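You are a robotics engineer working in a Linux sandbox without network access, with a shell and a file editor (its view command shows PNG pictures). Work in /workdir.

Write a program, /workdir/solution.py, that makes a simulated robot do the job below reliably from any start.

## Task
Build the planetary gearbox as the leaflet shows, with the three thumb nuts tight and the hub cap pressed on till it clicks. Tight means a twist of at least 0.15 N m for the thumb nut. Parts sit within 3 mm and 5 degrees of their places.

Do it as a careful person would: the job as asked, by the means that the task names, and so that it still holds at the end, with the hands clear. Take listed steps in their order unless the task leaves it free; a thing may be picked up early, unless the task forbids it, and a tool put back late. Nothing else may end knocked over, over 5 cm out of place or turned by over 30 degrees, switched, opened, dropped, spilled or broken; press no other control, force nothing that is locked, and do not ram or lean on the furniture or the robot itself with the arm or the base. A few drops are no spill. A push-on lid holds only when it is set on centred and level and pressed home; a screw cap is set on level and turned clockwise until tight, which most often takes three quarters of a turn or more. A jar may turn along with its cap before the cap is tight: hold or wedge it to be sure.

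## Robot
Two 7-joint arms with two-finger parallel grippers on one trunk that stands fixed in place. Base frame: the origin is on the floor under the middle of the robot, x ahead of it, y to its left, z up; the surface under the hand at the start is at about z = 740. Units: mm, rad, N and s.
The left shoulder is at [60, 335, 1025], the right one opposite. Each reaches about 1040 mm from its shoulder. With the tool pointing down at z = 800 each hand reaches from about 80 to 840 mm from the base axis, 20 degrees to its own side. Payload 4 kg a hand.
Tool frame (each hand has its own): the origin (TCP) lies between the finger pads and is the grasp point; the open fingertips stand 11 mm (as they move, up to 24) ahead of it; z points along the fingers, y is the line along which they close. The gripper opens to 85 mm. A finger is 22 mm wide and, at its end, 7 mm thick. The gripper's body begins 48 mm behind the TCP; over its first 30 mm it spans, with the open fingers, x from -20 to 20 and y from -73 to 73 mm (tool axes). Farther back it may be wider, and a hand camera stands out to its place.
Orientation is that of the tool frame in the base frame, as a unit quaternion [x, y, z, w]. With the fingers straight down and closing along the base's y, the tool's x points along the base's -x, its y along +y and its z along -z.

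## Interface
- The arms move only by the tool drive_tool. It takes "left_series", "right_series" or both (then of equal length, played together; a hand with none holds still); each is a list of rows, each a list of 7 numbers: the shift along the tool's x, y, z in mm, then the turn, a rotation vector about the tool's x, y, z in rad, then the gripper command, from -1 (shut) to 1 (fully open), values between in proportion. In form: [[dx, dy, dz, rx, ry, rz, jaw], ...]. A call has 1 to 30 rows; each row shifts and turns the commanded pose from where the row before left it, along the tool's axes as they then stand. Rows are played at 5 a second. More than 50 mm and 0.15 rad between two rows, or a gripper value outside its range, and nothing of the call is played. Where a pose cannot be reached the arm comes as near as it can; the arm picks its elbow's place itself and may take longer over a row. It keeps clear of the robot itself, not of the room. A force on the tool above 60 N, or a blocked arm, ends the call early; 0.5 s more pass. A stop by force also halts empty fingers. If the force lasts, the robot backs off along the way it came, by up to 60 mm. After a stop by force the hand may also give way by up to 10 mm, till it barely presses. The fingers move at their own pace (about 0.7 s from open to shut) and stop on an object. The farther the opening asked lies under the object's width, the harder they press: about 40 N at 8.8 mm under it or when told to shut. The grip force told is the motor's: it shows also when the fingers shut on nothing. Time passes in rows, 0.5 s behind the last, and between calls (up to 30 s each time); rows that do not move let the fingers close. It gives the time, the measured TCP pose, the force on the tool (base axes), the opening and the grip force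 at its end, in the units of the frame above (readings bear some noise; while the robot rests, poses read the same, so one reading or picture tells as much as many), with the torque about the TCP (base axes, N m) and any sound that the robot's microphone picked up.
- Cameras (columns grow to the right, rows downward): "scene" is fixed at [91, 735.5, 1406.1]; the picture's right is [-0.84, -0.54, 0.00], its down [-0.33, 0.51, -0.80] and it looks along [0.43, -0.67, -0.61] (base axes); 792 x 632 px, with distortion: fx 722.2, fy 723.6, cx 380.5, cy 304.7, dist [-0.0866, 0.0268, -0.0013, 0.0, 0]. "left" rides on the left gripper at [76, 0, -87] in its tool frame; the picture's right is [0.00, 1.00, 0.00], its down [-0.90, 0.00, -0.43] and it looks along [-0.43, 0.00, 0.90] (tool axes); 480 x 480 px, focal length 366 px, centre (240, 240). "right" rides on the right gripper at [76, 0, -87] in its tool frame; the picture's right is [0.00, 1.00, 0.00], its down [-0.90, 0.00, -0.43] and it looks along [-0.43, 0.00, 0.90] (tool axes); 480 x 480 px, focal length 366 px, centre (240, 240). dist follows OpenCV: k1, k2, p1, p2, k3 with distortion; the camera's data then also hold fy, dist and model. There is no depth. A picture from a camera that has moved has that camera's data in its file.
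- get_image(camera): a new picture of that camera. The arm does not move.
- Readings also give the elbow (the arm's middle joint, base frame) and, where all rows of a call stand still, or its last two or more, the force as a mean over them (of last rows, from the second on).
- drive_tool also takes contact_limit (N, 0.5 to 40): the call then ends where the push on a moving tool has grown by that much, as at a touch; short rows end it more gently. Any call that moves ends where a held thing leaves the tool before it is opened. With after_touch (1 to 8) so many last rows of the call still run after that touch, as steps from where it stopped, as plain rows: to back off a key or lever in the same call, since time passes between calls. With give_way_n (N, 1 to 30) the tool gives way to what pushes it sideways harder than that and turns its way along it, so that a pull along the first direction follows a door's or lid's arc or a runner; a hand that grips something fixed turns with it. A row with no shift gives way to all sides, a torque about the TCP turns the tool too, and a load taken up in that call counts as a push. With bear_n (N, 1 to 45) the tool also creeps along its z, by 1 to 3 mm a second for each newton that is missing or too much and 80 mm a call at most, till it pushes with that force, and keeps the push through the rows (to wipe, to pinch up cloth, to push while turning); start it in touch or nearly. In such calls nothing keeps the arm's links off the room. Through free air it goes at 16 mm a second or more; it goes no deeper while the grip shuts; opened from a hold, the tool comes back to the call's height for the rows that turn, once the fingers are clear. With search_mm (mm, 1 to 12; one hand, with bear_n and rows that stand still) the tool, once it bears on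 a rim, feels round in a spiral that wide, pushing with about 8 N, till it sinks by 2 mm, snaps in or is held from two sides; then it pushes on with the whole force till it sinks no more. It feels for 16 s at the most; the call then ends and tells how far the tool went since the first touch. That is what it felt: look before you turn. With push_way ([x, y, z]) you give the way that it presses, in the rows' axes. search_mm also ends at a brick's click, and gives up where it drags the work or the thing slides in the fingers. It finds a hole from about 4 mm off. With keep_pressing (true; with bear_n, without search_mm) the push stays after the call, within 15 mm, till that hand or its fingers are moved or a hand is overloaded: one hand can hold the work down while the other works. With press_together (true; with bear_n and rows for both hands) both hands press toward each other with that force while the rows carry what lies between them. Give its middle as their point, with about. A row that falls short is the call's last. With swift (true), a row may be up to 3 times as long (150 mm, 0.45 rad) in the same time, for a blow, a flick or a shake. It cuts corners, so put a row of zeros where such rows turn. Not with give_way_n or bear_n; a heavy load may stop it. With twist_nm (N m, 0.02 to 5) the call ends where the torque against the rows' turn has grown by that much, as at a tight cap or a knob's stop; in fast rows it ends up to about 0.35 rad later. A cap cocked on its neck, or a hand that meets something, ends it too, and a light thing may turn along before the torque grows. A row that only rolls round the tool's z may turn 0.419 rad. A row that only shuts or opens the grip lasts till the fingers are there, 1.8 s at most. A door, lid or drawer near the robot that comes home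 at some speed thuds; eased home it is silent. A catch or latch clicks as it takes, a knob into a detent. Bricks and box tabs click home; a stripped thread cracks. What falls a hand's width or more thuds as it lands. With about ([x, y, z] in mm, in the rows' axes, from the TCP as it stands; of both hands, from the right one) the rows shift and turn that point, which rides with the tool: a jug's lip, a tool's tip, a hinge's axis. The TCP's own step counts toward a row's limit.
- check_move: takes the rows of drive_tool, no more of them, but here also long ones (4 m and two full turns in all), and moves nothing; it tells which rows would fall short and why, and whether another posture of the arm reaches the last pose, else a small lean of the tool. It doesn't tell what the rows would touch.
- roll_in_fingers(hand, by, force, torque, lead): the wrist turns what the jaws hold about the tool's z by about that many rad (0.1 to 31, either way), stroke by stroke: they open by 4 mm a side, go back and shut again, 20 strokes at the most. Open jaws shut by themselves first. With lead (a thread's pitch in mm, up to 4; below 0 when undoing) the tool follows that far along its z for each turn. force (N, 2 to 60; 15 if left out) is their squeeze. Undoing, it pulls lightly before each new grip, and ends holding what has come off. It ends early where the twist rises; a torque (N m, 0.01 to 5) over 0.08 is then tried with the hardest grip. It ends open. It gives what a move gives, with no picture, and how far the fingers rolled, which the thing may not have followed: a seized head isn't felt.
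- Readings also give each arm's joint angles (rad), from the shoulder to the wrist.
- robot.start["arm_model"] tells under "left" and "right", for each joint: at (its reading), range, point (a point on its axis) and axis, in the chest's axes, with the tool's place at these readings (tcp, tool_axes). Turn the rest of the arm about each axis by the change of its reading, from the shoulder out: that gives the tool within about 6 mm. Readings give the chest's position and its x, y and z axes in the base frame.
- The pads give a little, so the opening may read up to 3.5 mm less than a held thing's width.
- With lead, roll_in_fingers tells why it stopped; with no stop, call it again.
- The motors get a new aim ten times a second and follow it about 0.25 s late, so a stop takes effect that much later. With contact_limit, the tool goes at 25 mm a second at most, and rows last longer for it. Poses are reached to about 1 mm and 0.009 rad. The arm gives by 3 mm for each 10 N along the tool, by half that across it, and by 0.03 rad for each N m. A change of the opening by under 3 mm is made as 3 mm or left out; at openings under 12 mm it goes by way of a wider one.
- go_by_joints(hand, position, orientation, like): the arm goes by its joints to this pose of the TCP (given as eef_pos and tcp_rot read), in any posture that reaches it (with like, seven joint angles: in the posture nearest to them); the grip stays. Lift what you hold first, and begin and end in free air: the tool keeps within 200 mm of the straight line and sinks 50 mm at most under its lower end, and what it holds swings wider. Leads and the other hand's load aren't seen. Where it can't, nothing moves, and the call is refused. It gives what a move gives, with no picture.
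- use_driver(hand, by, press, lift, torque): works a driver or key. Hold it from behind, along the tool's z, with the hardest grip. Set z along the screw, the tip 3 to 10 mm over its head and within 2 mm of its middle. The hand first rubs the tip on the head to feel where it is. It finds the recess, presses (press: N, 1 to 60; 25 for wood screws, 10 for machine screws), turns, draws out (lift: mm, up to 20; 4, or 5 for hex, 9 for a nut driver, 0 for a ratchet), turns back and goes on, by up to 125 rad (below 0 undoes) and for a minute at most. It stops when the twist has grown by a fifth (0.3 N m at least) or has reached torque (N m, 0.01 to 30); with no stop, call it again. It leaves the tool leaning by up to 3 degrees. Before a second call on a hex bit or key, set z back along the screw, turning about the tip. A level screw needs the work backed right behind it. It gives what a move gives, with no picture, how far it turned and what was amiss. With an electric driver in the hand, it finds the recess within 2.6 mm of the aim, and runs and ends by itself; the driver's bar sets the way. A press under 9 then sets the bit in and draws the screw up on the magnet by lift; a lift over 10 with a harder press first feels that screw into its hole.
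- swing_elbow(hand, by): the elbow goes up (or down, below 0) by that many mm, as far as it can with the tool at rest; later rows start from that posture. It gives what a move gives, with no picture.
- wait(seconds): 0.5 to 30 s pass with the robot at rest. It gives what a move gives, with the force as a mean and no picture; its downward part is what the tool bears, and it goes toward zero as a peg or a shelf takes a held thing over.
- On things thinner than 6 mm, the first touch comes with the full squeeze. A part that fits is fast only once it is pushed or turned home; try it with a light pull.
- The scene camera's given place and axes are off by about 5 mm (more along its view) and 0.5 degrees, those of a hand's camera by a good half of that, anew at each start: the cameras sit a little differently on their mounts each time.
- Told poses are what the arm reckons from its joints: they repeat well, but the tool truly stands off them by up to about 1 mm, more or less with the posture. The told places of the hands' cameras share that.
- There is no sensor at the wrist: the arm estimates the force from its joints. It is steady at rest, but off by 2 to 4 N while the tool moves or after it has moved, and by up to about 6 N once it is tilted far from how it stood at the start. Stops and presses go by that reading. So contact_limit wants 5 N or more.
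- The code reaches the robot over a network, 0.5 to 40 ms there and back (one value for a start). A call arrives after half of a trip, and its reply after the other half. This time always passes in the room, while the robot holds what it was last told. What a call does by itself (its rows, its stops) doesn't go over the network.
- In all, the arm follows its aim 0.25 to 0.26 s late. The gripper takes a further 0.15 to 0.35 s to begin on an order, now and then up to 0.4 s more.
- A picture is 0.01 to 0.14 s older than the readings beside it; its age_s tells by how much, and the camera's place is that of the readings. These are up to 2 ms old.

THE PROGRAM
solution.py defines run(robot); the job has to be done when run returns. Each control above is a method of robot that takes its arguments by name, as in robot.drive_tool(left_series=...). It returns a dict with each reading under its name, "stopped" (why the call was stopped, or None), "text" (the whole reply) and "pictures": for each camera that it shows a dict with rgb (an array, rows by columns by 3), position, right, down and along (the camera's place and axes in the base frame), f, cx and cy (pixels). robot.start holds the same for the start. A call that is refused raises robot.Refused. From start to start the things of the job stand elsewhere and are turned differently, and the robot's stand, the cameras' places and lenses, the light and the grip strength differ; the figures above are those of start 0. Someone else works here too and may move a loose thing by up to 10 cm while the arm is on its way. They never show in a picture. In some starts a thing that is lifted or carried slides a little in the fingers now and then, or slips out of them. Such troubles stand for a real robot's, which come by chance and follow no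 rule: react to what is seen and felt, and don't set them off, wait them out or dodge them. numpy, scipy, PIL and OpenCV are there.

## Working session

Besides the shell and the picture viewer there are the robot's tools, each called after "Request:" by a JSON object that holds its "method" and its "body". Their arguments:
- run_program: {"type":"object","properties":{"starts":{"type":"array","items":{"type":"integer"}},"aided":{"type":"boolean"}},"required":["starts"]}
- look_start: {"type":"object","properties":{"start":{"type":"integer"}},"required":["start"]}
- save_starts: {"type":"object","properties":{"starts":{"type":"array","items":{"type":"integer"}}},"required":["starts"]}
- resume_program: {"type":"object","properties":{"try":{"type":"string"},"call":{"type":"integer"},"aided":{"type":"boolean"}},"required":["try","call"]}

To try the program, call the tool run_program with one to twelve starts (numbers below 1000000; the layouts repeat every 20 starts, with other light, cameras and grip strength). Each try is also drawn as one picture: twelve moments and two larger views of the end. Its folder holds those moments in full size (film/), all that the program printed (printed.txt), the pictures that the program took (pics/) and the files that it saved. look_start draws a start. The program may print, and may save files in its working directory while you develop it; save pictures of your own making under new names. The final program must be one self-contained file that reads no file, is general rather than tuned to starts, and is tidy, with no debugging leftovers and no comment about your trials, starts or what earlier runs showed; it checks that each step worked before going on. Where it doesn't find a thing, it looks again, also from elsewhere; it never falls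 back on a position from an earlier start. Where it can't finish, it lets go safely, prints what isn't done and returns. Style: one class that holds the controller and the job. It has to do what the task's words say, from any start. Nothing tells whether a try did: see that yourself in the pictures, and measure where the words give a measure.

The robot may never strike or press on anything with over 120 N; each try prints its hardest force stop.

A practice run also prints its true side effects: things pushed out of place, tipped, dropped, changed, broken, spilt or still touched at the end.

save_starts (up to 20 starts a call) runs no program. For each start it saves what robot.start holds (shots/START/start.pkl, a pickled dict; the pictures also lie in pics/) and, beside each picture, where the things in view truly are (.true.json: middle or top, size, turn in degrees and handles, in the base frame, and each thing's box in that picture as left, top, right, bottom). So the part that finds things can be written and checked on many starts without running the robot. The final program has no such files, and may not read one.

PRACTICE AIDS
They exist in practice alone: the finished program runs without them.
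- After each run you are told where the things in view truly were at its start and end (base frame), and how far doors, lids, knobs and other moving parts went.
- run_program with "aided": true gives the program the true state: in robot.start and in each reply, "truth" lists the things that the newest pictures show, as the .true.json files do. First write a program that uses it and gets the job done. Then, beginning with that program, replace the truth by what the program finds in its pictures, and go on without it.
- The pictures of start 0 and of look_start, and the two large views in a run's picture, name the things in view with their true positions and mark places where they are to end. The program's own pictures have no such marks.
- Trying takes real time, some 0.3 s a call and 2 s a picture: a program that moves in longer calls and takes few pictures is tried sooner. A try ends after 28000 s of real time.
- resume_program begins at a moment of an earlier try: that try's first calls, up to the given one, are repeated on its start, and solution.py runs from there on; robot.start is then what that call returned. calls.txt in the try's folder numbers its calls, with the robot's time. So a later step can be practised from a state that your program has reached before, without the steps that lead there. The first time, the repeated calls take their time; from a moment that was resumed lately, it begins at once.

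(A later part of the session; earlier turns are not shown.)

```bash
cd /workdir && wc -l dev/*.py && cat dev/build.sh && cat dev/a_head.py dev/a_const.py
```

```text
    13 dev/E1.py
    18 dev/E10.py
    32 dev/E2.py
    25 dev/E3.py
    13 dev/E4.py
    27 dev/E5.py
    23 dev/E6.py
    65 dev/E7.py
    51 dev/E8.py
    40 dev/E9.py
    11 dev/F.py
    18 dev/R.py
    28 dev/S.py
    15 dev/SF.py
   136 dev/T.py
   175 dev/X_log.py
   176 dev/a_const.py
    14 dev/a_head.py
   106 dev/b_geom.py
    36 dev/base.py
   162 dev/c_fit.py
   198 dev/d_move.py
   397 dev/e_survey.py
   101 dev/f_room.py
   195 dev/g_pick.py
   141 dev/h_place.py
   153 dev/i_fasten.py
   112 dev/j_job.py
    95 dev/vis.py
     4 dev/z_tail.py
  2580 total
#!/bin/sh
# usage: build.sh [experiment file]; without one builds the final program
cd /workdir
if [ -n "$1" ]; then cat dev/a_head.py dev/a_const.py $(LC_ALL=C ls dev/[b-u]_*.py) dev/X_log.py "$@" > solution.py
else cat dev/a_head.py dev/a_const.py $(LC_ALL=C ls dev/[b-u]_*.py) dev/z_tail.py > solution.py; fi
python3 -m py_compile solution.py
"""Builds the planetary gearbox of the leaflet with two arms and their hand cameras.

Lengths are in mm and angles in rad. A pose is a 4 x 4 matrix. A part's own frame has its
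origin in the middle of its foot and z along its axis, as it stands in the gearbox.
"""
from collections import namedtuple
from contextlib import suppress
from types import SimpleNamespace

import cv2
import numpy as np
from scipy.optimize import least_squares
from scipy.spatial.transform import Rotation

Lobed = namedtuple("Lobed", "count corners")  # the corners of one lobe, as (degrees, radius)
# edges names those of a solid's outer edges that show in pictures: (f)oot, (t)op, (s)ides
Solid = namedtuple("Solid", "foot top outer inner edges x y", defaults=(0, "fts", 0, 0))
Rim = namedtuple("Rim", "z outline x y", defaults=(0, 0))
# fold: in how many turns about its axis a shape looks the same (0: in all)
Shape = namedtuple("Shape", "colour fold solids rims gap", defaults=((), 1.0))
Fit = namedtuple("Fit", "pose support count")
Part = namedtuple("Part", "name pose support hand")  # hand: whose camera has measured it
# band: the heights where the pads may bear; levels: those that the fingertips may go down to;
# fold and phase (degrees): the ways round the part's axis; middle: how far from that axis;
# ledge: the height of what stands out under the band
Grip = namedtuple("Grip", "width band levels fold phase middle ledge", defaults=(24, 0, 0, -np.inf))
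# tool is the tool's pose in the part's frame
Hold = namedtuple("Hold", "hand tool width opening cost")
# goal is the pose to which the part is carried: its seat, or else a better place on the table
Plan = namedtuple("Plan", "cost part hold goal seats")
# entry: the height where the part meets its pin or hole; across and period (degrees): how the fingers may stand
# play: how far above its seat the part may stand when it is let go
Seat = namedtuple("Seat", "name x y z entry across period play", defaults=(0, 0, 3.0))

UP = np.array([0.0, 0.0, 1.0])
TABLE = 740.0
BOARD_TOP = TABLE + 9
PEG_SHOULDER = BOARD_TOP + 5.5
SIDE = {"left": 1, "right": -1}
OTHER = {"left": "right", "right": "left"}

# The robot
DOWN = np.diag([-1.0, 1.0, -1.0, 1.0])
FINGER_REACH = ((0, 21, 34, 51, 68, 85), (24.2, 24.2, 23.2, 20.7, 17.0, 11.0))
CAMERA_PLACE = (76.3, 0.0, -87.2)
CAMERA_AXES = ((0, -0.9024, -0.4309), (1, 0, 0), (0, -0.4309, 0.9024))
SHOULDER = (60.0, 335.0, 1025.0)
RESTING_JOINTS = [-0.16, 0.0, 0.0, 1.9, 0.0, 1.25, 1.73]
WRIST_BEHIND_TCP = 309.4
UPPER_ARM, FOREARM = 420.7, 314.3
HAND_BODY = [((-20, -73, -78), (20, 73, -48)), ((55, -19, -110), (100, 19, -84)), ((-57, -38, -125), (40, 38, -86)),
             ((-40, -45, -170), (82, 45, -140))]
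WRIST = ((-50, -50, -370), (50, 50, -170))

# Pictures and maps
FAINT_EDGE = 0.03
SEEN = 0.35  # the least support of a shape that is really there
PLAIN = 0.52  # the support of a fit that leaves no doubt
MAP_CORNER, MAP_CELL, MAP_SIZE = np.array([150.0, -860.0]), 2.0, (400, 860)

# Handling
TRIES = 10
LEVEL = np.radians(7)
APPROACH = 36.0
HOVER = 64.0
NUDGES = ((0, 0), (0, 0), (-0.7, 0), (0.7, 0), (0, 0.7), (0, -0.7), (-1.4, 0), (1.4, 0))
WRIGGLES = {"planet": (0.12, -0.24, -0.12, 0.48, -0.24), "ring": (0.04, -0.08, -0.04, 0.16, -0.08), "wheel": (0.14,) * 9}

# Nuts and cap
THREAD_PITCH = 1.25
KNURL_STEP = np.radians(30)
STROKE = 6.5 * KNURL_STEP
LIGHT_GRIP, ROUND_NUT = 21.5, 33.0  # openings: the light grip slips on a nut before the plate would turn
TIGHT, WELL_TIGHT = 0.15, 0.19  # N m
SLIP_LEVER = 0.0054  # N m that the pads hold on a nut for each N of grip force
NUT_STIFFNESS = 0.6  # N m for each rad that a seated nut turns on
NUT_PRESS, CAP_PRESS = 45.0, 32.0  # N
ARM_GIVE = 34.0  # how far the aim may lie from the pressing tool before the arm counts as blocked

# The things of the job
PINS = [(36 * np.cos(a), 36 * np.sin(a)) for a in np.radians([90, 210, 330])]
SCREWS = [(x, y) for x in (-65, 65) for y in (-65, 65)]
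PLATE_EDGE = Lobed(4, [(41.08, 103.48), (43.6, 105.86), (46.4, 105.86), (48.92, 103.48)])
BOARD_EDGE = Lobed(2, [(42.955, 198.12), (137.045, 198.12)])
TEETH = Lobed(12, [(-7.9, 14.5), (-6.6, 17.7), (-2.4, 20.7), (2.4, 20.7), (6.6, 17.7), (7.9, 14.5)])
RING_TEETH = Lobed(36, [(-3.5, 57.3), (-2.5, 53.8), (-1.0, 51.2), (1.0, 51.2), (2.5, 53.8), (3.5, 57.3)])
SOCKET = Lobed(6, [(0, 7.2)])
KNURL = Lobed(12, [(-15, 11.6), (0, 12.5)])
WHEEL_EDGE = Lobed(8, [(-22.5, 22.9), (-12, 23.7), (-4, 24.9), (4, 24.9), (12, 23.7)])
SPIDER_HUB = [(a, 17) for a in np.linspace(111.4, 188.6, 9)]
SPIDER_BOSS = 36j + 10.4j * np.exp(1j * np.radians(np.arange(-143, 144, 11)))
SPIDER_ARMS = Lobed(3, [(77.5, 28.5), (102.5, 28.5)] + SPIDER_HUB)
SPIDER_EDGE = Lobed(3, [(np.angle(p, deg=True), abs(p)) for p in SPIDER_BOSS] + SPIDER_HUB)
SHAPES = {
    "plate": Shape("grey", 1, [Solid(0, 7.6, PLATE_EDGE, 0, "t")] + [Solid(8, 50, 3.8, 0, "s", *p) for p in PINS],
                   [Rim(9.9, 65.15), Rim(9.9, 58.15), Rim(16.1, 2.8)] + [Rim(7.0, 4.2, *p) for p in SCREWS]
                   + [Rim(52, 2.95, *p) for p in PINS] + [Rim(8.6, 6.3, *p) for p in PINS + [(0, 0)]], 2.0),
    "board": Shape("wood", 2, [Solid(0, 9, BOARD_EDGE, 0, "t")], (), 5.0),
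    "bearing": Shape("grey", 0, [Solid(0, 7, 10.9, 4.6, "s")],
                     [Rim(z, r) for z in (0, 7) for r in (10.55, 9.35, 6.2, 4.6)], 0.8),
    "sun": Shape("yellow", 6, [Solid(0, 7, 14.3, 11, "f"), Solid(7, 13.9, 14.6, 0, "t"), Solid(1.5, 12, TEETH, 14, "ft"),
                               Solid(14, 25, 10.1, SOCKET, "ts")], [Rim(0, 11), Rim(25, SOCKET)]),
    "planet": Shape("orange", 12, [Solid(0, 7, 14.3, 11, "f"), Solid(7, 13.9, 14.6, 7.9, "t"), Solid(1.5, 12, TEETH, 14, "ft")],
                    [Rim(0, 11), Rim(6.8, 7.8), Rim(13.3, 7.55)]),
    "ring": Shape("teal", 36, [Solid(0, 13.6, 64.4, 57.5, "ft"), Solid(0.8, 13.2, 60, RING_TEETH, "")],
                  [Rim(0.8, RING_TEETH), Rim(13.2, RING_TEETH)], 1.5),
    "spacer": Shape("grey", 0, [Solid(0, 18, 6.85, 4.7)], [Rim(0.6, 4.2), Rim(17.4, 4.2)], 0.7),
    "spider": Shape("grey", 3, [Solid(0.3, 7.7, SPIDER_ARMS, 11, "")] + [Solid(0.3, 7.7, 10.4, 5.5, "s", *p) for p in PINS],
                    [Rim(z, SPIDER_EDGE) for z in (0.3, 7.7)] + [Rim(z, 11) for z in (0.4, 7.6)]
                    + [Rim(z, 5.5, *p) for z in (0, 8) for p in PINS]),
    "nut": Shape("yellow", 12, [Solid(0, 4, 8, 5, "fs"), Solid(4, 14.1, KNURL, 5)], [Rim(0.6, 4.55), Rim(13.4, 4.55)], 0.8),
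    "wheel": Shape("blue", 8, [Solid(0, 11, 6.5, 0, "fs"), Solid(11, 35, 7.8, 0, "fs"), Solid(35.3, 46.8, WHEEL_EDGE, 4.7)],
                   [Rim(46.3, 4.25)]),
    "cap": Shape("grey", 0, [Solid(0.6, 5, 3.9, 0, "s"), Solid(5, 13.3, 11), Solid(13.3, 15.2, 9.2, 0, "t")], [Rim(0, 3.3)], 0.8),
}
TWO_FACED = ("bearing", "ring", "spacer", "spider")
GRIPS = {
    "bearing": Grip(22, (0.5, 6.5), (1.5,)),
    "sun": Grip(20, (14.5, 24.5), (15.5, 17.5), ledge=14.5),
    "planet": Grip(40.2, (2, 12), (3.5, 6), 12, 15),
    "ring": Grip(14, (1, 13), (3,), 36, 0, 57.8),
    "spacer": Grip(14, (1, 17), (10,)),
    "spider": Grip(63.5, (0.5, 7.5), (1.5,), 3, 0, 15.25),
    "nut": Grip(25, (4.5, 13.5), (5.5, 7.5)),
    "wheel": Grip(50, (36, 46), (37.5,)),
    "cap": Grip(22, (5.5, 13), (6.5,)),
}
# How far over its rim the fingertips have to reach to take a part by its two faces
FACE_BITES = {"bearing": 7, "sun": 14, "planet": 10, "spacer": 7, "spider": 12, "nut": 7.5}
# The least, the usual and the largest area in mm² of a part's patch in a picture from above
AREAS = {"bearing": (60, 400, 650), "sun": (650, 1150, 1900), "planet": (400, 1050, 1800), "ring": (5000, 14400, 20000),
         "spacer": (50, 170, 420), "spider": (600, 2400, 3500), "nut": (230, 470, 750), "wheel": (650, 2100, 3200),
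         "cap": (170, 400, 650)}
MISTAKABLE = {"bearing": 0.5, "spacer": 0.43, "cap": 0.43}  # the support that tells them from other grey things
BRIGHT = ("spacer", "cap")  # lighter than the wood, which the pegs of the boards are not
TALLEST = {"grey": 31, "yellow": 40, "orange": 42, "teal": 26, "blue": 60}
LEAFLET = [
    Seat("bearing", 0, 0, 9.5, 16, 0, 60),
    *[Seat("bearing", *pin, 9.5, 52, 120 * k, 180) for k, pin in enumerate(PINS)],
    Seat("sun", 0, 0, 9.5, 16.5),
    *[Seat("planet", *pin, 9.5, 23.5, 120 * k, 180) for k, pin in enumerate(PINS)],
    Seat("ring", 0, 0, 10, 23.5, 30, 120),
    *[Seat("spacer", *pin, 16.5, 52, 120 * k, 180) for k, pin in enumerate(PINS)],
    Seat("spider", 0, 0, 34.5, 52),
    *[Seat("nut", *pin, 42.8, 52, play=8.6) for pin in PINS],
    Seat("wheel", 0, 0, 24, 34.5),
    Seat("cap", 0, 0, 66.5, 71, play=3.6),
]
# Pegs and holders of the parts boards, from a board's middle
FIXTURES = {
    "left": [(-105, y) for y in (-90, -30, 30, 90)] + [(35, y) for y in (-70, 10, 90)],
    "right": [(-110, y) for y in (-85, -20, 40, 100)] + [(-30, -85), (88, -78)],
}


class Setback(Exception):
    """A step went wrong and can be tried anew."""


class Unfinished(Exception):
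    """The job cannot go on."""


class GearboxBuilder:
    """The controller of both arms and the job."""

    def __init__(self, robot):
        self.robot = robot
        self.reading = robot.start
        self.models = {name: self.model(shape) for name, shape in SHAPES.items()}
        self.nominal_mount = self.pose(CAMERA_PLACE, Rotation.from_matrix(CAMERA_AXES).as_matrix())
        self.mount = dict.fromkeys(SIDE, self.nominal_mount)
        self.aim = {hand: self.tool(hand) for hand in SIDE}
        self.opening = dict.fromkeys(SIDE, 85.0)
        self.random = np.random.default_rng(0)
        self.wood = {}
        self.plate = None
        self.boards = []
        self.ground = np.full(MAP_SIZE, TABLE, np.float32)
        self.clutter = self.ground.copy()
        self.top_of_table = np.ones(MAP_SIZE, bool)
        self.table_ends = dict.fromkeys(SIDE, np.inf)
        self.sightings = []
        self.built = []
        self.working = "left"
        self.held = None
        self.bad_grasps = []
        self.snug = None
        self.clicked = False
```

```bash
cd /workdir && cat dev/b_geom.py dev/c_fit.py
```

```text
    # ------------------------------------------------------------------ geometry

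    @staticmethod
    def pose(shift=(0, 0, 0), turn=(0, 0, 0)):
        """The pose with this origin and this rotation (a vector or a matrix)."""
        turn = np.asarray(turn, float)
        out = np.eye(4)
        out[:3, :3] = turn if turn.ndim == 2 else cv2.Rodrigues(turn)[0]
        out[:3, 3] = shift
        return out

    @classmethod
    def spin(cls, angle):
        return cls.pose(turn=(0, 0, angle))

    @staticmethod
    def rotvec(matrix):
        return Rotation.from_matrix(matrix[..., :3, :3]).as_rotvec()

    @classmethod
    def apart(cls, a, b):
        """How far two poses lie apart, with a turn counted at a lever of 100 mm."""
        between = np.linalg.inv(a) @ b
        return np.linalg.norm(between[:3, 3]) + 100 * np.linalg.norm(cls.rotvec(between))

    @staticmethod
    def beside(a, b):
        """How far two places lie apart as seen from above."""
        return np.linalg.norm(a[..., :2] - b[..., :2], axis=-1)

    @staticmethod
    def carry(pose, points):
        return np.asarray(points, float) @ pose[:3, :3].T + pose[:3, 3]

    @staticmethod
    def carry_all(poses, points):
        return points @ np.swapaxes(poses[:, :3, :3], 1, 2) + poses[:, None, :3, 3]

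    @staticmethod
    def corners(low, high):
        return np.array(np.meshgrid(*zip(low, high))).reshape(3, -1).T

    @staticmethod
    def wrap(angle, period=2 * np.pi):
        return (angle + period / 2) % period - period / 2

    @staticmethod
    def tilt(pose):
        return np.arccos(np.clip(pose[2, 2], -1, 1))

    @staticmethod
    def yaw(pose):
        return np.arctan2(pose[1, 0] - pose[0, 1], pose[0, 0] + pose[1, 1])

    @staticmethod
    def polygon(outline):
        """The corners of a radius or of a Lobed outline."""
        if isinstance(outline, Lobed):
            angle = np.radians([a + 360 * k / outline.count
                                for k in range(outline.count) for a, _ in outline.corners])
            radius = np.tile([r for _, r in outline.corners], outline.count)
        else:
            angle, radius = np.linspace(0, 2 * np.pi, 72, endpoint=False), outline
        return np.c_[radius * np.cos(angle), radius * np.sin(angle)]

    @classmethod
    def along_outline(cls, outline, gap):
        """Evenly spaced points on an outline, and its direction there."""
        corners = cls.polygon(outline)
        sides = np.roll(corners, -1, 0) - corners
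        length = np.linalg.norm(sides, axis=1)
        ends = np.cumsum(length)
        count = max(12, int(ends[-1] / gap))
        at = (np.arange(count) + 0.5) * ends[-1] / count
        k = np.searchsorted(ends, at)
        way = sides[k] / length[k, None]
        return corners[k] + way * (at - ends[k] + length[k])[:, None], way

    @classmethod
    def radii(cls, outline):
        """An outline's radius for each whole degree from -180 to 180."""
        points, _ = cls.along_outline(outline or 1e-3, 0.1)
        return np.interp(np.arange(-180, 181), np.degrees(np.arctan2(points[:, 1], points[:, 0])),
                         np.linalg.norm(points, axis=1), period=360)

    @classmethod
    def model(cls, shape):
        """What the camera can see of a shape: points on its edges, and its solids."""
        rims = [Rim(z, s.outer, s.x, s.y) for s in shape.solids
                for z, key in ((s.foot, "f"), (s.top, "t")) if key in s.edges]
        points, ways = [], []
        for rim in rims + list(shape.rims):
            xy, way = cls.along_outline(rim.outline, shape.gap)
            points.append(np.c_[xy + (rim.x, rim.y), np.full(len(xy), rim.z)])
            ways.append(np.c_[way, np.zeros(len(xy))])
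        hulls = []
        for s in shape.solids:
            xy = cls.along_outline(s.outer, 4.0)[0] + (s.x, s.y)
            hulls.append(np.vstack([np.c_[xy, np.full(len(xy), z)] for z in (s.foot, s.top)]))
        height = max(s.top for s in shape.solids)
        return SimpleNamespace(
            shape=shape, points=np.vstack(points), ways=np.vstack(ways), hulls=hulls,
            tables=[(s, cls.radii(s.outer), cls.radii(s.inner)) for s in shape.solids],
            height=height, middle=np.array([0, 0, height / 2]),
            radius=max(np.linalg.norm(h[:, :2], axis=1).max() for h in hulls))

    # ------------------------------------------------------------------ fitting shapes to pictures

    @staticmethod
    def best(fits):
        return max(fits, key=lambda fit: fit.support)

    def make_view(self, hand, picture, tool, width):
        """A picture with the hand's state, its colour slopes and its hues."""
        rgb = cv2.GaussianBlur(picture["rgb"].astype(np.float32), (0, 0), 0.7)
        mixed = rgb @ np.float32([[1 / 3, 0.8, 0.4], [1 / 3, -0.8, 0.4], [1 / 3, 0, -0.8]])
        level = cv2.GaussianBlur(mixed[..., 0], (0, 0), 3)[..., None] + 40
        slopes = [cv2.Scharr(mixed, cv2.CV_32F, *way) / (32 * level) for way in ((1, 0), (0, 1))]
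        logs = np.log(rgb + 6)
        return SimpleNamespace(
            hand=hand, tool=tool, width=width, focal=picture["f"], slopes=slopes, light=mixed[..., 0],
            centre=np.array([picture["cx"], picture["cy"]]) - 0.5, hue=logs[..., :2] - logs[..., 1:])

    def camera(self, view):
        return view.tool @ self.mount[view.hand]

    def project(self, view, points):
        camera = self.camera(view)
        local = (points - camera[:3, 3]) @ camera[:3, :3]
        return view.centre + view.focal * local[..., :2] / np.maximum(local[..., 2:], 1.0)

    def ray(self, view, pixel):
        """The camera's place and the unit direction through a pixel."""
        camera = self.camera(view)
        way = camera[:3, :3] @ np.r_[(pixel - view.centre) / view.focal, 1]
        return camera[:3, 3], way / np.linalg.norm(way)

    def on_level(self, view, pixel, z):
        eye, way = self.ray(view, pixel)
        return eye + way * (z - eye[2]) / way[2]

    @staticmethod
    def tip(width):
        """How far the fingertips stand ahead of the TCP at this opening."""
        return float(np.interp(width, *FINGER_REACH))

    def finger_boxes(self, width):
        """Low and high corners of boxes round the finger on the tool's +y side."""
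        tip, half = self.tip(width), width / 2
        return [((-11, half, tip - 38), (11, half + 7, tip)),
                ((-9, half + 7, tip - 38), (9, half + 13, tip - 7)),
                ((-19, max(half - 6, 0), -80), (19, max(half + 30, 45), tip - 36))]

    def behind_fingers(self, view, points, margin):
        to_tool = np.linalg.inv(view.tool)
        eye = self.mount[view.hand][:3, 3]
        way = self.carry(to_tool, points) - eye + 1e-9
        hidden = np.zeros(len(points), bool)
        for low, high in self.finger_boxes(view.width):
            for side in ((1, 1, 1), (1, -1, 1)):
                a = ((np.array(low) - margin) * side - eye) / way
                b = ((np.array(high) + margin) * side - eye) / way
                hidden |= np.minimum(a, b).max(1) < np.minimum(np.maximum(a, b).min(1), 1)
        return hidden

    @staticmethod
    def behind_solids(model, points, eye):
        """Which points a shape hides from the eye, all in the shape's frame."""
        way = eye - points
        way = way / np.linalg.norm(way, axis=1, keepdims=True) + 1e-9
        hidden = np.zeros(len(points), bool)
        flat = (way[:, :2] ** 2).sum(1)
        for solid, outer, inner in model.tables:
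            offset = points[:, :2] - (solid.x, solid.y)
            nearest = -(offset * way[:, :2]).sum(1) / flat
            half = np.sqrt(np.maximum(nearest ** 2 - ((offset ** 2).sum(1) - outer.max() ** 2) / flat, 0))
            levels = (np.array([[solid.foot + 0.1], [solid.top - 0.1]]) - points[:, 2]) / way[:, 2]
            first = np.maximum(np.maximum(levels.min(0), nearest - half), 0.4)
            last = np.minimum(levels.max(0), nearest + half)
            k = np.flatnonzero((last > first) & ~hidden)
            at = first[k, None] + (last - first)[k, None] * np.linspace(0, 1, 7)
            x, y = offset[k, :1] + way[k, :1] * at, offset[k, 1:] + way[k, 1:2] * at
            radius, degree = np.hypot(x, y), (np.degrees(np.arctan2(y, x)) + 180.5).astype(int)
            hidden[k] = ((radius < outer[degree] - 0.12) & (radius > inner[degree] + 0.12)).any(1)
        return hidden

    def visible_edges(self, model, pose, view, others):
        """Edge points and directions, in the shape's frame, that this view should show."""
        eye = self.camera(view)[:3, 3]
        own_eye = self.carry(np.linalg.inv(pose), eye)
        points, ways = [model.points], [model.ways]
        for solid, outer, _ in model.tables:
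            to_eye = own_eye[:2] - (solid.x, solid.y)
            radius = np.percentile(outer, 85)
            if "s" in solid.edges and np.linalg.norm(to_eye) > 1.5 * radius:
                z = np.arange(solid.foot + 0.5, solid.top, model.shape.gap)
                for side in (-1, 1):
                    angle = np.arctan2(to_eye[1], to_eye[0]) + side * np.arccos(radius / np.linalg.norm(to_eye))
                    foot = (solid.x + radius * np.cos(angle), solid.y + radius * np.sin(angle), 0)
                    points.append(foot + np.outer(z, UP))
                    ways.append(np.tile(UP, (len(z), 1)))
        points, ways = np.vstack(points), np.vstack(ways)
        world = self.carry(pose, points)
        pixels = self.project(view, world)
        seen = ((pixels > 4) & (pixels < 2 * view.centre - 4)).all(1)
        seen &= ~self.behind_solids(model, points, own_eye) & ~self.behind_fingers(view, world, 0.5)
        for name, at in others:
            back = np.linalg.inv(at)
            seen &= ~self.behind_solids(self.models[name], self.carry(back, world), self.carry(back, eye))
        return points[seen], ways[seen]

    def match_edges(self, view, points, ways, reach):
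        """For each edge point the way across the edge in the picture, how many pixels that way
        the picture's edge lies, and how well that is supported (0 to 1)."""
        pixels = self.project(view, points)
        along = self.project(view, points + 0.1 * ways) - pixels
        along /= np.linalg.norm(along, axis=1, keepdims=True) + 1e-9
        across = along[:, ::-1] * (1, -1)
        step = 0.5 if reach < 3 else 1.0
        offsets = np.arange(-round(2 * reach / step) - 1, round(2 * reach / step) + 2) * step
        grid = (pixels[:, None] + across[:, None] * offsets[:, None]).astype(np.float32)
        dx, dy = (cv2.remap(slope, grid, None, cv2.INTER_CUBIC) for slope in view.slopes)
        nx, ny = across[:, None, :1].astype(np.float32), across[:, None, 1:].astype(np.float32)
        slope = np.sqrt(((dx * nx + dy * ny) ** 2).sum(2))
        askew = np.sqrt(((dy * nx - dx * ny) ** 2).sum(2))[:, 1:-1]
        before, peak, after = slope[:, :-2], slope[:, 1:-1], slope[:, 2:]
        found = offsets[1:-1] + step * 0.5 * (after - before) / np.maximum(2 * peak - before - after, 1e-6)
        strength = np.maximum(peak - askew, 0) * ((peak >= before) & (peak > after))
        support = strength / (strength + FAINT_EDGE) * np.exp(-0.5 * (found / reach) ** 2)
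        best = np.arange(len(pixels)), support.argmax(1)
        return pixels, across, np.where(support[best] > 0, found[best], 0), support[best]

    def fit(self, name, pose, views, slack, reaches=(5, 3, 2, 1.5, 1, 1), others=(), frame=None):
        """Moves a shape till its edges lie on those of the pictures.

        slack is how far the given pose may be off: three shifts and three turns, in the axes of
        frame. Returns the pose, the mean support of its edges and the number of edge points.
        """
        model, start = self.models[name], pose
        axes = np.eye(3) if frame is None else frame[:3, :3]
        stiffness = np.diag(1 / np.square(slack))
        support = np.zeros(0)
        for turn, reach in enumerate(tuple(reaches) + (1,)):
            if turn % 2 == 0:
                edges = [(view, *self.visible_edges(model, pose, view, others)) for view in views]
            middle = self.carry(pose, model.middle)
            rows, misses, supports = [], [], []
            for view, points, ways in edges:
                if len(points):
                    world, camera = self.carry(pose, points), self.camera(view)
                    pixels, across, miss, weight = self.match_edges(view, world, ways @ pose[:3, :3].T, reach)
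                    lean = ((pixels - view.centre) * across).sum(1) / view.focal
                    depth = (world - camera[:3, 3]) @ camera[:3, 2]
                    pull = np.c_[across, -lean] @ camera[:3, :3].T * (view.focal / depth)[:, None]
                    rows.append(np.c_[pull @ axes, np.cross(world - middle, pull) @ axes])
                    misses.append(miss)
                    supports.append(weight)
            if not rows:
                return Fit(start, 0.0, 0)
            rows, misses, support = np.vstack(rows), np.concatenate(misses), np.concatenate(supports)
            if turn == len(reaches):
                break
            gone = np.r_[(middle - self.carry(start, model.middle)) @ axes, self.rotvec(pose @ np.linalg.inv(start)) @ axes]
            weighted = rows.T * support / (reach + 1) ** 2
            change = np.linalg.solve(weighted @ rows + stiffness, weighted @ misses - stiffness @ gone)
            pose = self.pose(middle + axes @ change[:3], axes @ change[3:]) @ self.pose(-middle) @ pose
        return Fit(pose, float(support.mean()), len(support))
```

```bash
cd /workdir && cat dev/d_move.py dev/f_room.py
```

```text
    # ------------------------------------------------------------------ moving

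    def tool(self, hand):
        return self.pose(self.reading[hand + "_eef_pos"], Rotation.from_quat(self.reading[hand + "_tcp_rot"]).as_matrix())

    def width(self, hand):
        return self.reading[hand + "_width"]

    def upright(self, hand, position, turn=0.0):
        """The tool pointing down, turned by so much from the wrist's usual place."""
        return self.pose(position) @ self.spin(SIDE[hand] * np.pi / 2 + turn) @ DOWN

    def wrist_turn(self, hand, tools):
        """The tool's rotation vector from the wrist's usual place."""
        return self.rotvec(tools @ self.upright(hand, (0, 0, 0)).T)

    @staticmethod
    def shoulder(hand):
        return np.array(SHOULDER) * (1, SIDE[hand], 1)

    @staticmethod
    def wrist(tools):
        return tools[..., :3, 3] - WRIST_BEHIND_TCP * tools[..., :3, 2]

    def strain(self, hand, tools):
        """How hard each pose is for the arm: near 0 when easy, 10 at the end of its reach or close to a wall."""
        x, y, z = np.moveaxis(self.wrist(tools) - self.shoulder(hand), -1, 0)
        far, heading = np.sqrt(x ** 2 + y ** 2 + z ** 2), np.arctan2(y, x)
        cosine = (far ** 2 + FOREARM ** 2 - UPPER_ARM ** 2) / (2 * far * FOREARM)
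        slope = np.arcsin(z / far) - np.arccos(np.clip(cosine, -1, 1))
        forearm = np.stack([np.cos(slope) * np.cos(heading), np.cos(slope) * np.sin(heading), np.sin(slope)], -1)
        bend = np.arccos((forearm * tools[..., :3, 2]).sum(-1))
        turn, across = self.wrist_turn(hand, tools)[..., 2], -SIDE[hand] * tools[..., 1, 3]
        to_wall = self.table_ends[hand] - np.maximum(SIDE[hand] * self.wrist(tools)[..., 1], -across)
        limits = [(far - 695) / 35, (280 - far) / 36, (bend - 1.7) / 0.28, (0.6 - bend) / 0.4, (240 - to_wall) / 150,
                  (-0.9 - SIDE[hand] * (turn - heading)) / 0.5, (np.abs(turn) - 2.0) / 0.9, (across - 80) / 160, 0 * far]
        return 10 * np.max(limits, axis=0) ** 3 + 0.15 * np.abs(turn) + across.clip(-100) / 200 + 0.5

    def path(self, hand, start, goal, step, turn_step=0.145):
        """Poses on the straight way to the goal, turning through the wrist's usual place."""
        turns = self.wrist_turn(hand, np.array([start, goal]))
        shift = goal[:3, 3] - start[:3, 3]
        count = max(1, int(np.ceil(max(np.linalg.norm(shift) / step, np.linalg.norm(turns[1] - turns[0]) / turn_step))))
        usual = self.upright(hand, (0, 0, 0))
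        return [self.pose(start[:3, 3] + shift * s, turns[0] + (turns[1] - turns[0]) * s) @ usual
                for s in np.arange(1, count + 1) / count]

    def rows(self, hand, poses):
        jaw = float(np.clip(self.opening[hand] / 42.5 - 1, -1, 1))
        steps = [np.linalg.inv(a) @ b for a, b in zip([self.aim[hand]] + poses, poses)]
        return {hand + "_series": [np.r_[s[:3, 3], self.rotvec(s), jaw].round(6).tolist() for s in steps]}

    def within_reach(self, hand, *goals):
        """Whether the arm can go through these poses."""
        self.park(OTHER[hand])
        poses = [self.aim[hand]]
        for goal in goals:
            poses += self.path(hand, poses[-1], goal, 400, 1.0)
        return "fall short" not in self.robot.check_move(**self.rows(hand, poses[1:]))["text"]

    def drive(self, hand, poses, **options):
        """Plays one row for each pose. Returns why the call stopped early, or None."""
        self.reading = self.robot.drive_tool(**self.rows(hand, poses), **options)
        self.aim[hand] = poses[-1]
        self.clicked |= "snap" in str(self.reading.get("heard"))
        return self.reading["stopped"]

    def move(self, hand, *goals, step=45.0, opening=None, rest=0, **options):
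        """Drives through the goals in straight lines. Returns why it stopped early, or None."""
        if opening is not None:
            self.opening[hand] = opening
        poses = [self.aim[hand]]
        for goal in goals:
            poses += self.path(hand, poses[-1], goal, step)
        poses = poses[1:] + [poses[-1]] * rest
        for first in range(0, len(poses), 30):
            stopped = self.drive(hand, poses[first:first + 30], **options)
            there, aim = self.tool(hand), self.aim[hand]
            if stopped and "is now the measured one" in stopped:
                self.aim[hand] = there
            elif options and (stopped or "bear_n" in options):
                self.aim[hand] = self.pose(there[:3, 2] * ((there - aim)[:3, 3] @ there[:3, 2])) @ aim
            elif stopped or self.apart(there, aim) > 7:
                self.aim[hand], stopped = there, stopped or "the pose was not reached"
            self.check_hold(hand)
            if stopped:
                return stopped
        return None

    def steer(self, hand, goal, within=0.35, **options):
        """Drives to the goal in free air and takes out what the readings say is left."""
        return self.move(hand, goal, rest=1, **options) or self.settle(hand, within)

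    def settle(self, hand, within):
        """Corrects the commanded pose till the tool stands on it, to within so many mm sideways."""
        goal = self.aim[hand]
        for _ in range(3):
            off = np.linalg.inv(goal) @ self.tool(hand)
            if np.linalg.norm(off[:2, 3]) < within and abs(off[2, 3]) < 1.2:
                break
            self.aim[hand] = goal @ self.pose(0.7 * off[:3, 3], 0.7 * self.rotvec(off))
            stopped = self.move(hand, goal, rest=1)
            if stopped:
                return stopped
        return None

    def lifted(self, tool, height):
        return self.pose((0, 0, height)) @ tool

    def backed(self, tool, distance):
        return tool @ self.pose((0, 0, -distance))

    def rise(self, hand, tool):
        """How far this pose has to rise for the hand and its load to clear the things on the table."""
        points = self.hand_points(0, 0)
        if self.held and self.held.hand == hand:
            points = np.vstack([points, self.carry(self.held.pose, np.vstack(self.models[self.held.name].hulls))])
        tallest = max([TABLE + 52] + [TABLE + pose[2, 3] + self.models[name].height for name, pose in self.built])
        return tallest + 12 - self.carry(tool, points)[:, 2].min()

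    def travel(self, hand, goal, **options):
        """Goes to the goal by way of a safe height. Returns why it could not, or None."""
        ends = (self.aim[hand], goal)
        height = max(tool[2, 3] + self.rise(hand, tool) for tool in [ends[0]] + self.path(hand, *ends, np.inf, 0.3))
        ways = [self.lifted(end, height - end[2, 3]) for end in ends if height > end[2, 3] + 1]
        return self.move(hand, *ways, goal, **options)

    def raise_elbow(self, hand):
        """Swings the elbow back up if it has drifted to one side, where it could meet a wall."""
        side = np.cross(UP, self.wrist(self.tool(hand)) - self.shoulder(hand))
        if abs((self.reading[hand + "_elbow"] - self.shoulder(hand)) @ side) > 70 * np.linalg.norm(side):
            with suppress(self.robot.Refused):
                self.reading = self.robot.swing_elbow(hand=hand, by=250)

    def resting_pose(self, hand):
        return self.upright(hand, (400, SIDE[hand] * 390, 1000))

    def set_posture(self, hand):
        """Brings the arm to its resting place by its joints, with the elbow up."""
        spot = self.resting_pose(hand)
        self.move(hand, self.lifted(self.aim[hand], max(930 - self.aim[hand][2, 3], 0)))
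        for _ in range(2):
            try:
                self.reading = self.robot.go_by_joints(
                    hand=hand, position=spot[:3, 3].tolist(), like=RESTING_JOINTS,
                    orientation=Rotation.from_matrix(spot[:3, :3]).as_quat().tolist())
                self.aim[hand] = self.tool(hand)
                return
            except self.robot.Refused:
                self.move(hand, spot)

    def park(self, hand):
        spot = self.resting_pose(hand)
        if np.linalg.norm((self.aim[hand] - spot)[:3, 3]) > 10:
            self.raise_elbow(hand)
            if self.travel(hand, spot, opening=85):
                self.set_posture(hand)

    def reach(self, hand, goal, **options):
        """Travels to the goal, from a fresh posture if need be. Returns whether it got there."""
        self.park(OTHER[hand])
        self.working = hand
        self.raise_elbow(hand)
        options.update(step=30 if self.held else 45, rest=1)
        if self.travel(hand, goal, **options):
            self.set_posture(hand)
            if self.travel(hand, goal, **options):
                return False
        return not self.settle(hand, 1.8)

    def look(self, hand):
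        """Takes a picture with the hand at rest in free air."""
        picture = self.robot.get_image(camera=hand)["pictures"][hand]
        axes = Rotation.from_matrix(np.array([picture["right"], picture["down"], picture["along"]]).T).as_matrix()
        tool = self.pose(self.reading[hand + "_eef_pos"], axes @ self.nominal_mount[:3, :3].T)
        return self.make_view(hand, picture, tool, self.width(hand))

    def look_at(self, hand, place, offset, turn=0.0):
        """Takes a picture with the place at this offset from the TCP, in the tool's axes.

        The tool points down, or leans as far as the arm needs it to.
        """
        def leaning(angle):
            tool = self.pose(place, angle * axis / np.linalg.norm(axis)) @ self.upright(hand, (0, 0, 0), turn)
            tool = tool @ self.pose(-np.array(offset))
            points = self.carry(tool, self.hand_points(0, 85))
            return self.lifted(tool, np.clip((heights[self.cells(points)] + 15 - points[:, 2]).max(), 0, 80))

        axis, heights = np.cross(UP, place - self.shoulder(hand)), self.heights()
        angles = np.arange(-0.32, 0.33, 0.08)
        tools = np.array([leaning(angle) for angle in angles])
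        self.reach(hand, tools[(self.strain(hand, tools) + 25 * np.abs(angles)).argmin()], opening=85)
        return self.look(hand)

    def nearer_hand(self, place):
        """The hand that best points down on this place; the one at work, if it does about as well."""
        return min(SIDE, key=lambda hand: self.strain(hand, self.upright(hand, place)) + 2 * (hand != self.working))

    # ------------------------------------------------------------------ keeping clear of things

    @staticmethod
    def cells(points):
        index = ((points[..., :2] - MAP_CORNER) / MAP_CELL + 0.5).astype(int)
        return index[..., 0].clip(0, MAP_SIZE[0] - 1), index[..., 1].clip(0, MAP_SIZE[1] - 1)

    @staticmethod
    def cell_places(z):
        places = np.dstack(np.meshgrid(*map(np.arange, MAP_SIZE), indexing="ij")) * MAP_CELL + MAP_CORNER
        return np.dstack([places, np.full(MAP_SIZE, z)])

    def from_plate(self, points):
        """How far outside the plate's square these points lie."""
        return np.abs(self.carry(np.linalg.inv(self.plate), points)[..., :2]).max(-1) - 78

    def chart_table(self, wood, seen):
        """Maps where the table's top is, and takes what lies beyond its ends for walls."""
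        rows = wood.sum(1) > 0.35 * seen.sum(1)
        front = rows & (self.cell_places(TABLE)[:, 0, 0] < self.plate[0, 3] - 90)
        columns = wood[front].sum(0) > 0.35 * seen[front].sum(0)
        self.top_of_table = np.outer(rows, columns)
        ys = np.flatnonzero(columns) * MAP_CELL + MAP_CORNER[1]
        self.table_ends = {hand: (side * ys).max() for hand, side in SIDE.items()}
        self.ground[:, ~columns] = TABLE + 600

    def chart_ground(self, wood):
        """Maps the heights of the boards and of the leaflet that leans behind the plate."""
        places = self.cell_places(TABLE)
        off_boards = np.min([(np.abs(self.carry(np.linalg.inv(board), places)[..., :2]) - (145, 135)).max(2)
                             for board in self.boards], axis=0)
        behind = (wood < 0.7) & (places[..., 0] > self.plate[0, 3] + 60) & (self.from_plate(places) > 10) & (off_boards > 45)
        behind = cv2.morphologyEx((behind & (self.ground == TABLE)).astype(np.uint8), cv2.MORPH_OPEN, np.ones((3, 3), np.uint8))
        _, patches, sizes, _ = cv2.connectedComponentsWithStats(cv2.morphologyEx(behind, cv2.MORPH_CLOSE, np.ones((11, 11), np.uint8)))
        behind &= sizes[patches, cv2.CC_STAT_AREA] * MAP_CELL ** 2 > 3000
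        behind = cv2.morphologyEx(np.maximum.accumulate(behind), cv2.MORPH_CLOSE, np.ones((1, 61), np.uint8))
        self.ground = np.maximum(self.ground, TABLE + 2 * MAP_CELL * cv2.distanceTransform(behind, cv2.DIST_L2, 3))
        self.ground[off_boards < 0] = BOARD_TOP

    def heights(self):
        """The map of all that stands on the table."""
        heights = np.maximum(self.ground, self.clutter)
        for name, pose in self.gearbox():
            for solid in SHAPES[name].solids:
                rims = [np.c_[xy + (solid.x, solid.y), np.full(len(xy), solid.top)] for xy in map(self.polygon, (solid.outer, solid.inner))]
                cells = [np.transpose(self.cells(self.carry(pose, rim))[::-1]).astype(np.int32) for rim in rims]
                heights = np.maximum(heights, cv2.fillPoly(np.zeros_like(heights), cells, pose[2, 3] + solid.top))
        return heights

    def chart_clutter(self, views, middle, span, part=None):
        """Maps how high the loose things round a place may stand, as far as all views agree."""
        places = self.cell_places(TABLE)
        region = (np.abs(places[..., :2] - middle[:2]) < span).all(2)
        levels = np.arange(3, 61, 3.0)
        points = places[region] + levels[:, None, None] * UP
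        seen, filled = np.zeros(points.shape[:2], int), np.ones(points.shape[:2], bool)
        for view in views:
            tallest = np.max([self.mask(view, colour) * height for colour, height in TALLEST.items()], axis=0)
            known = self.finger_mask(view) | self.gearbox_mask(view) | self.off_table(view)
            if part:
                known |= cv2.dilate(self.outline_of(part.name, part.pose, view, known.shape), np.ones((7, 7), np.uint8))
            tallest = np.pad(np.where(known, -1.0, cv2.medianBlur(tallest, 3)), 1, constant_values=-1)
            column, row = np.moveaxis((self.project(view, points) + 1.5).astype(int).clip(0, len(tallest) - 1), 2, 0)
            found = tallest[row, column]
            seen += found >= 0
            filled &= (found < 0) | (found >= levels[:, None])
        heights = TABLE + ((filled & (seen > 1)) * (levels[:, None] + 2)).max(0)
        self.clutter[region] = np.where((seen > 1).any(0) | bool(part), heights, self.clutter[region])

    def hand_points(self, closed, opening):
        """Points in the tool's frame all over the hand, as its fingers go from one opening to the other."""
        def grid(low, high, gaps):
            lines = [np.linspace(a, b, int(np.ceil((b - a) / gap)) + 1) for a, b, gap in zip(low, high, gaps)]
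            return np.array(np.meshgrid(*lines)).reshape(3, -1).T

        fingers = []
        for (low, near), (far, high), gaps in zip(self.finger_boxes(closed), self.finger_boxes(opening),
                                                  ((4, 4, 13), (9, 7, 16), (10, 11, 15))):
            fingers.append(grid(low, (*high[:2], near[2]), gaps))
        fingers = np.vstack(fingers)
        body = [grid(*box, (15, 15, 40)) for box in HAND_BODY] + [grid(*WRIST, (50, 50, 100))]
        return np.vstack([fingers, fingers * (1, -1, 1)] + body)

    def crowding(self, tools, points):
        """How badly the hand meets things in each of these poses: 0 with room to spare, 10 where it dips 2.5 mm into one."""
        points = self.carry_all(tools.astype(np.float32), points.astype(np.float32))
        heights, cells = self.heights(), self.cells(points)
        cost = np.zeros(len(tools))
        for margin, weight, deepest in ((0, 4, 10), (1, 1.5, 3), (2, 0.5, 3), (4, 0.15, 3), (7, 0.05, 3)):
            near = cv2.dilate(heights, cv2.getStructuringElement(cv2.MORPH_ELLIPSE, (2 * margin + 1,) * 2))
            cost += weight * (near[cells] + 1 - points[..., 2]).max(1).clip(0, deepest)
        return cost

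    def free_spots(self, radius):
        """Places on the bare table with room for this radius, and how much room they have."""
        bare = (self.heights() <= TABLE + 1) & self.top_of_table
        room = cv2.distanceTransform(bare.astype(np.uint8), cv2.DIST_L2, 3)[::10, ::10] * MAP_CELL
        if room.max() <= radius:
            raise Setback("there is no free place on the table")
        return self.cell_places(TABLE)[::10, ::10][room > radius], room[room > radius]
```

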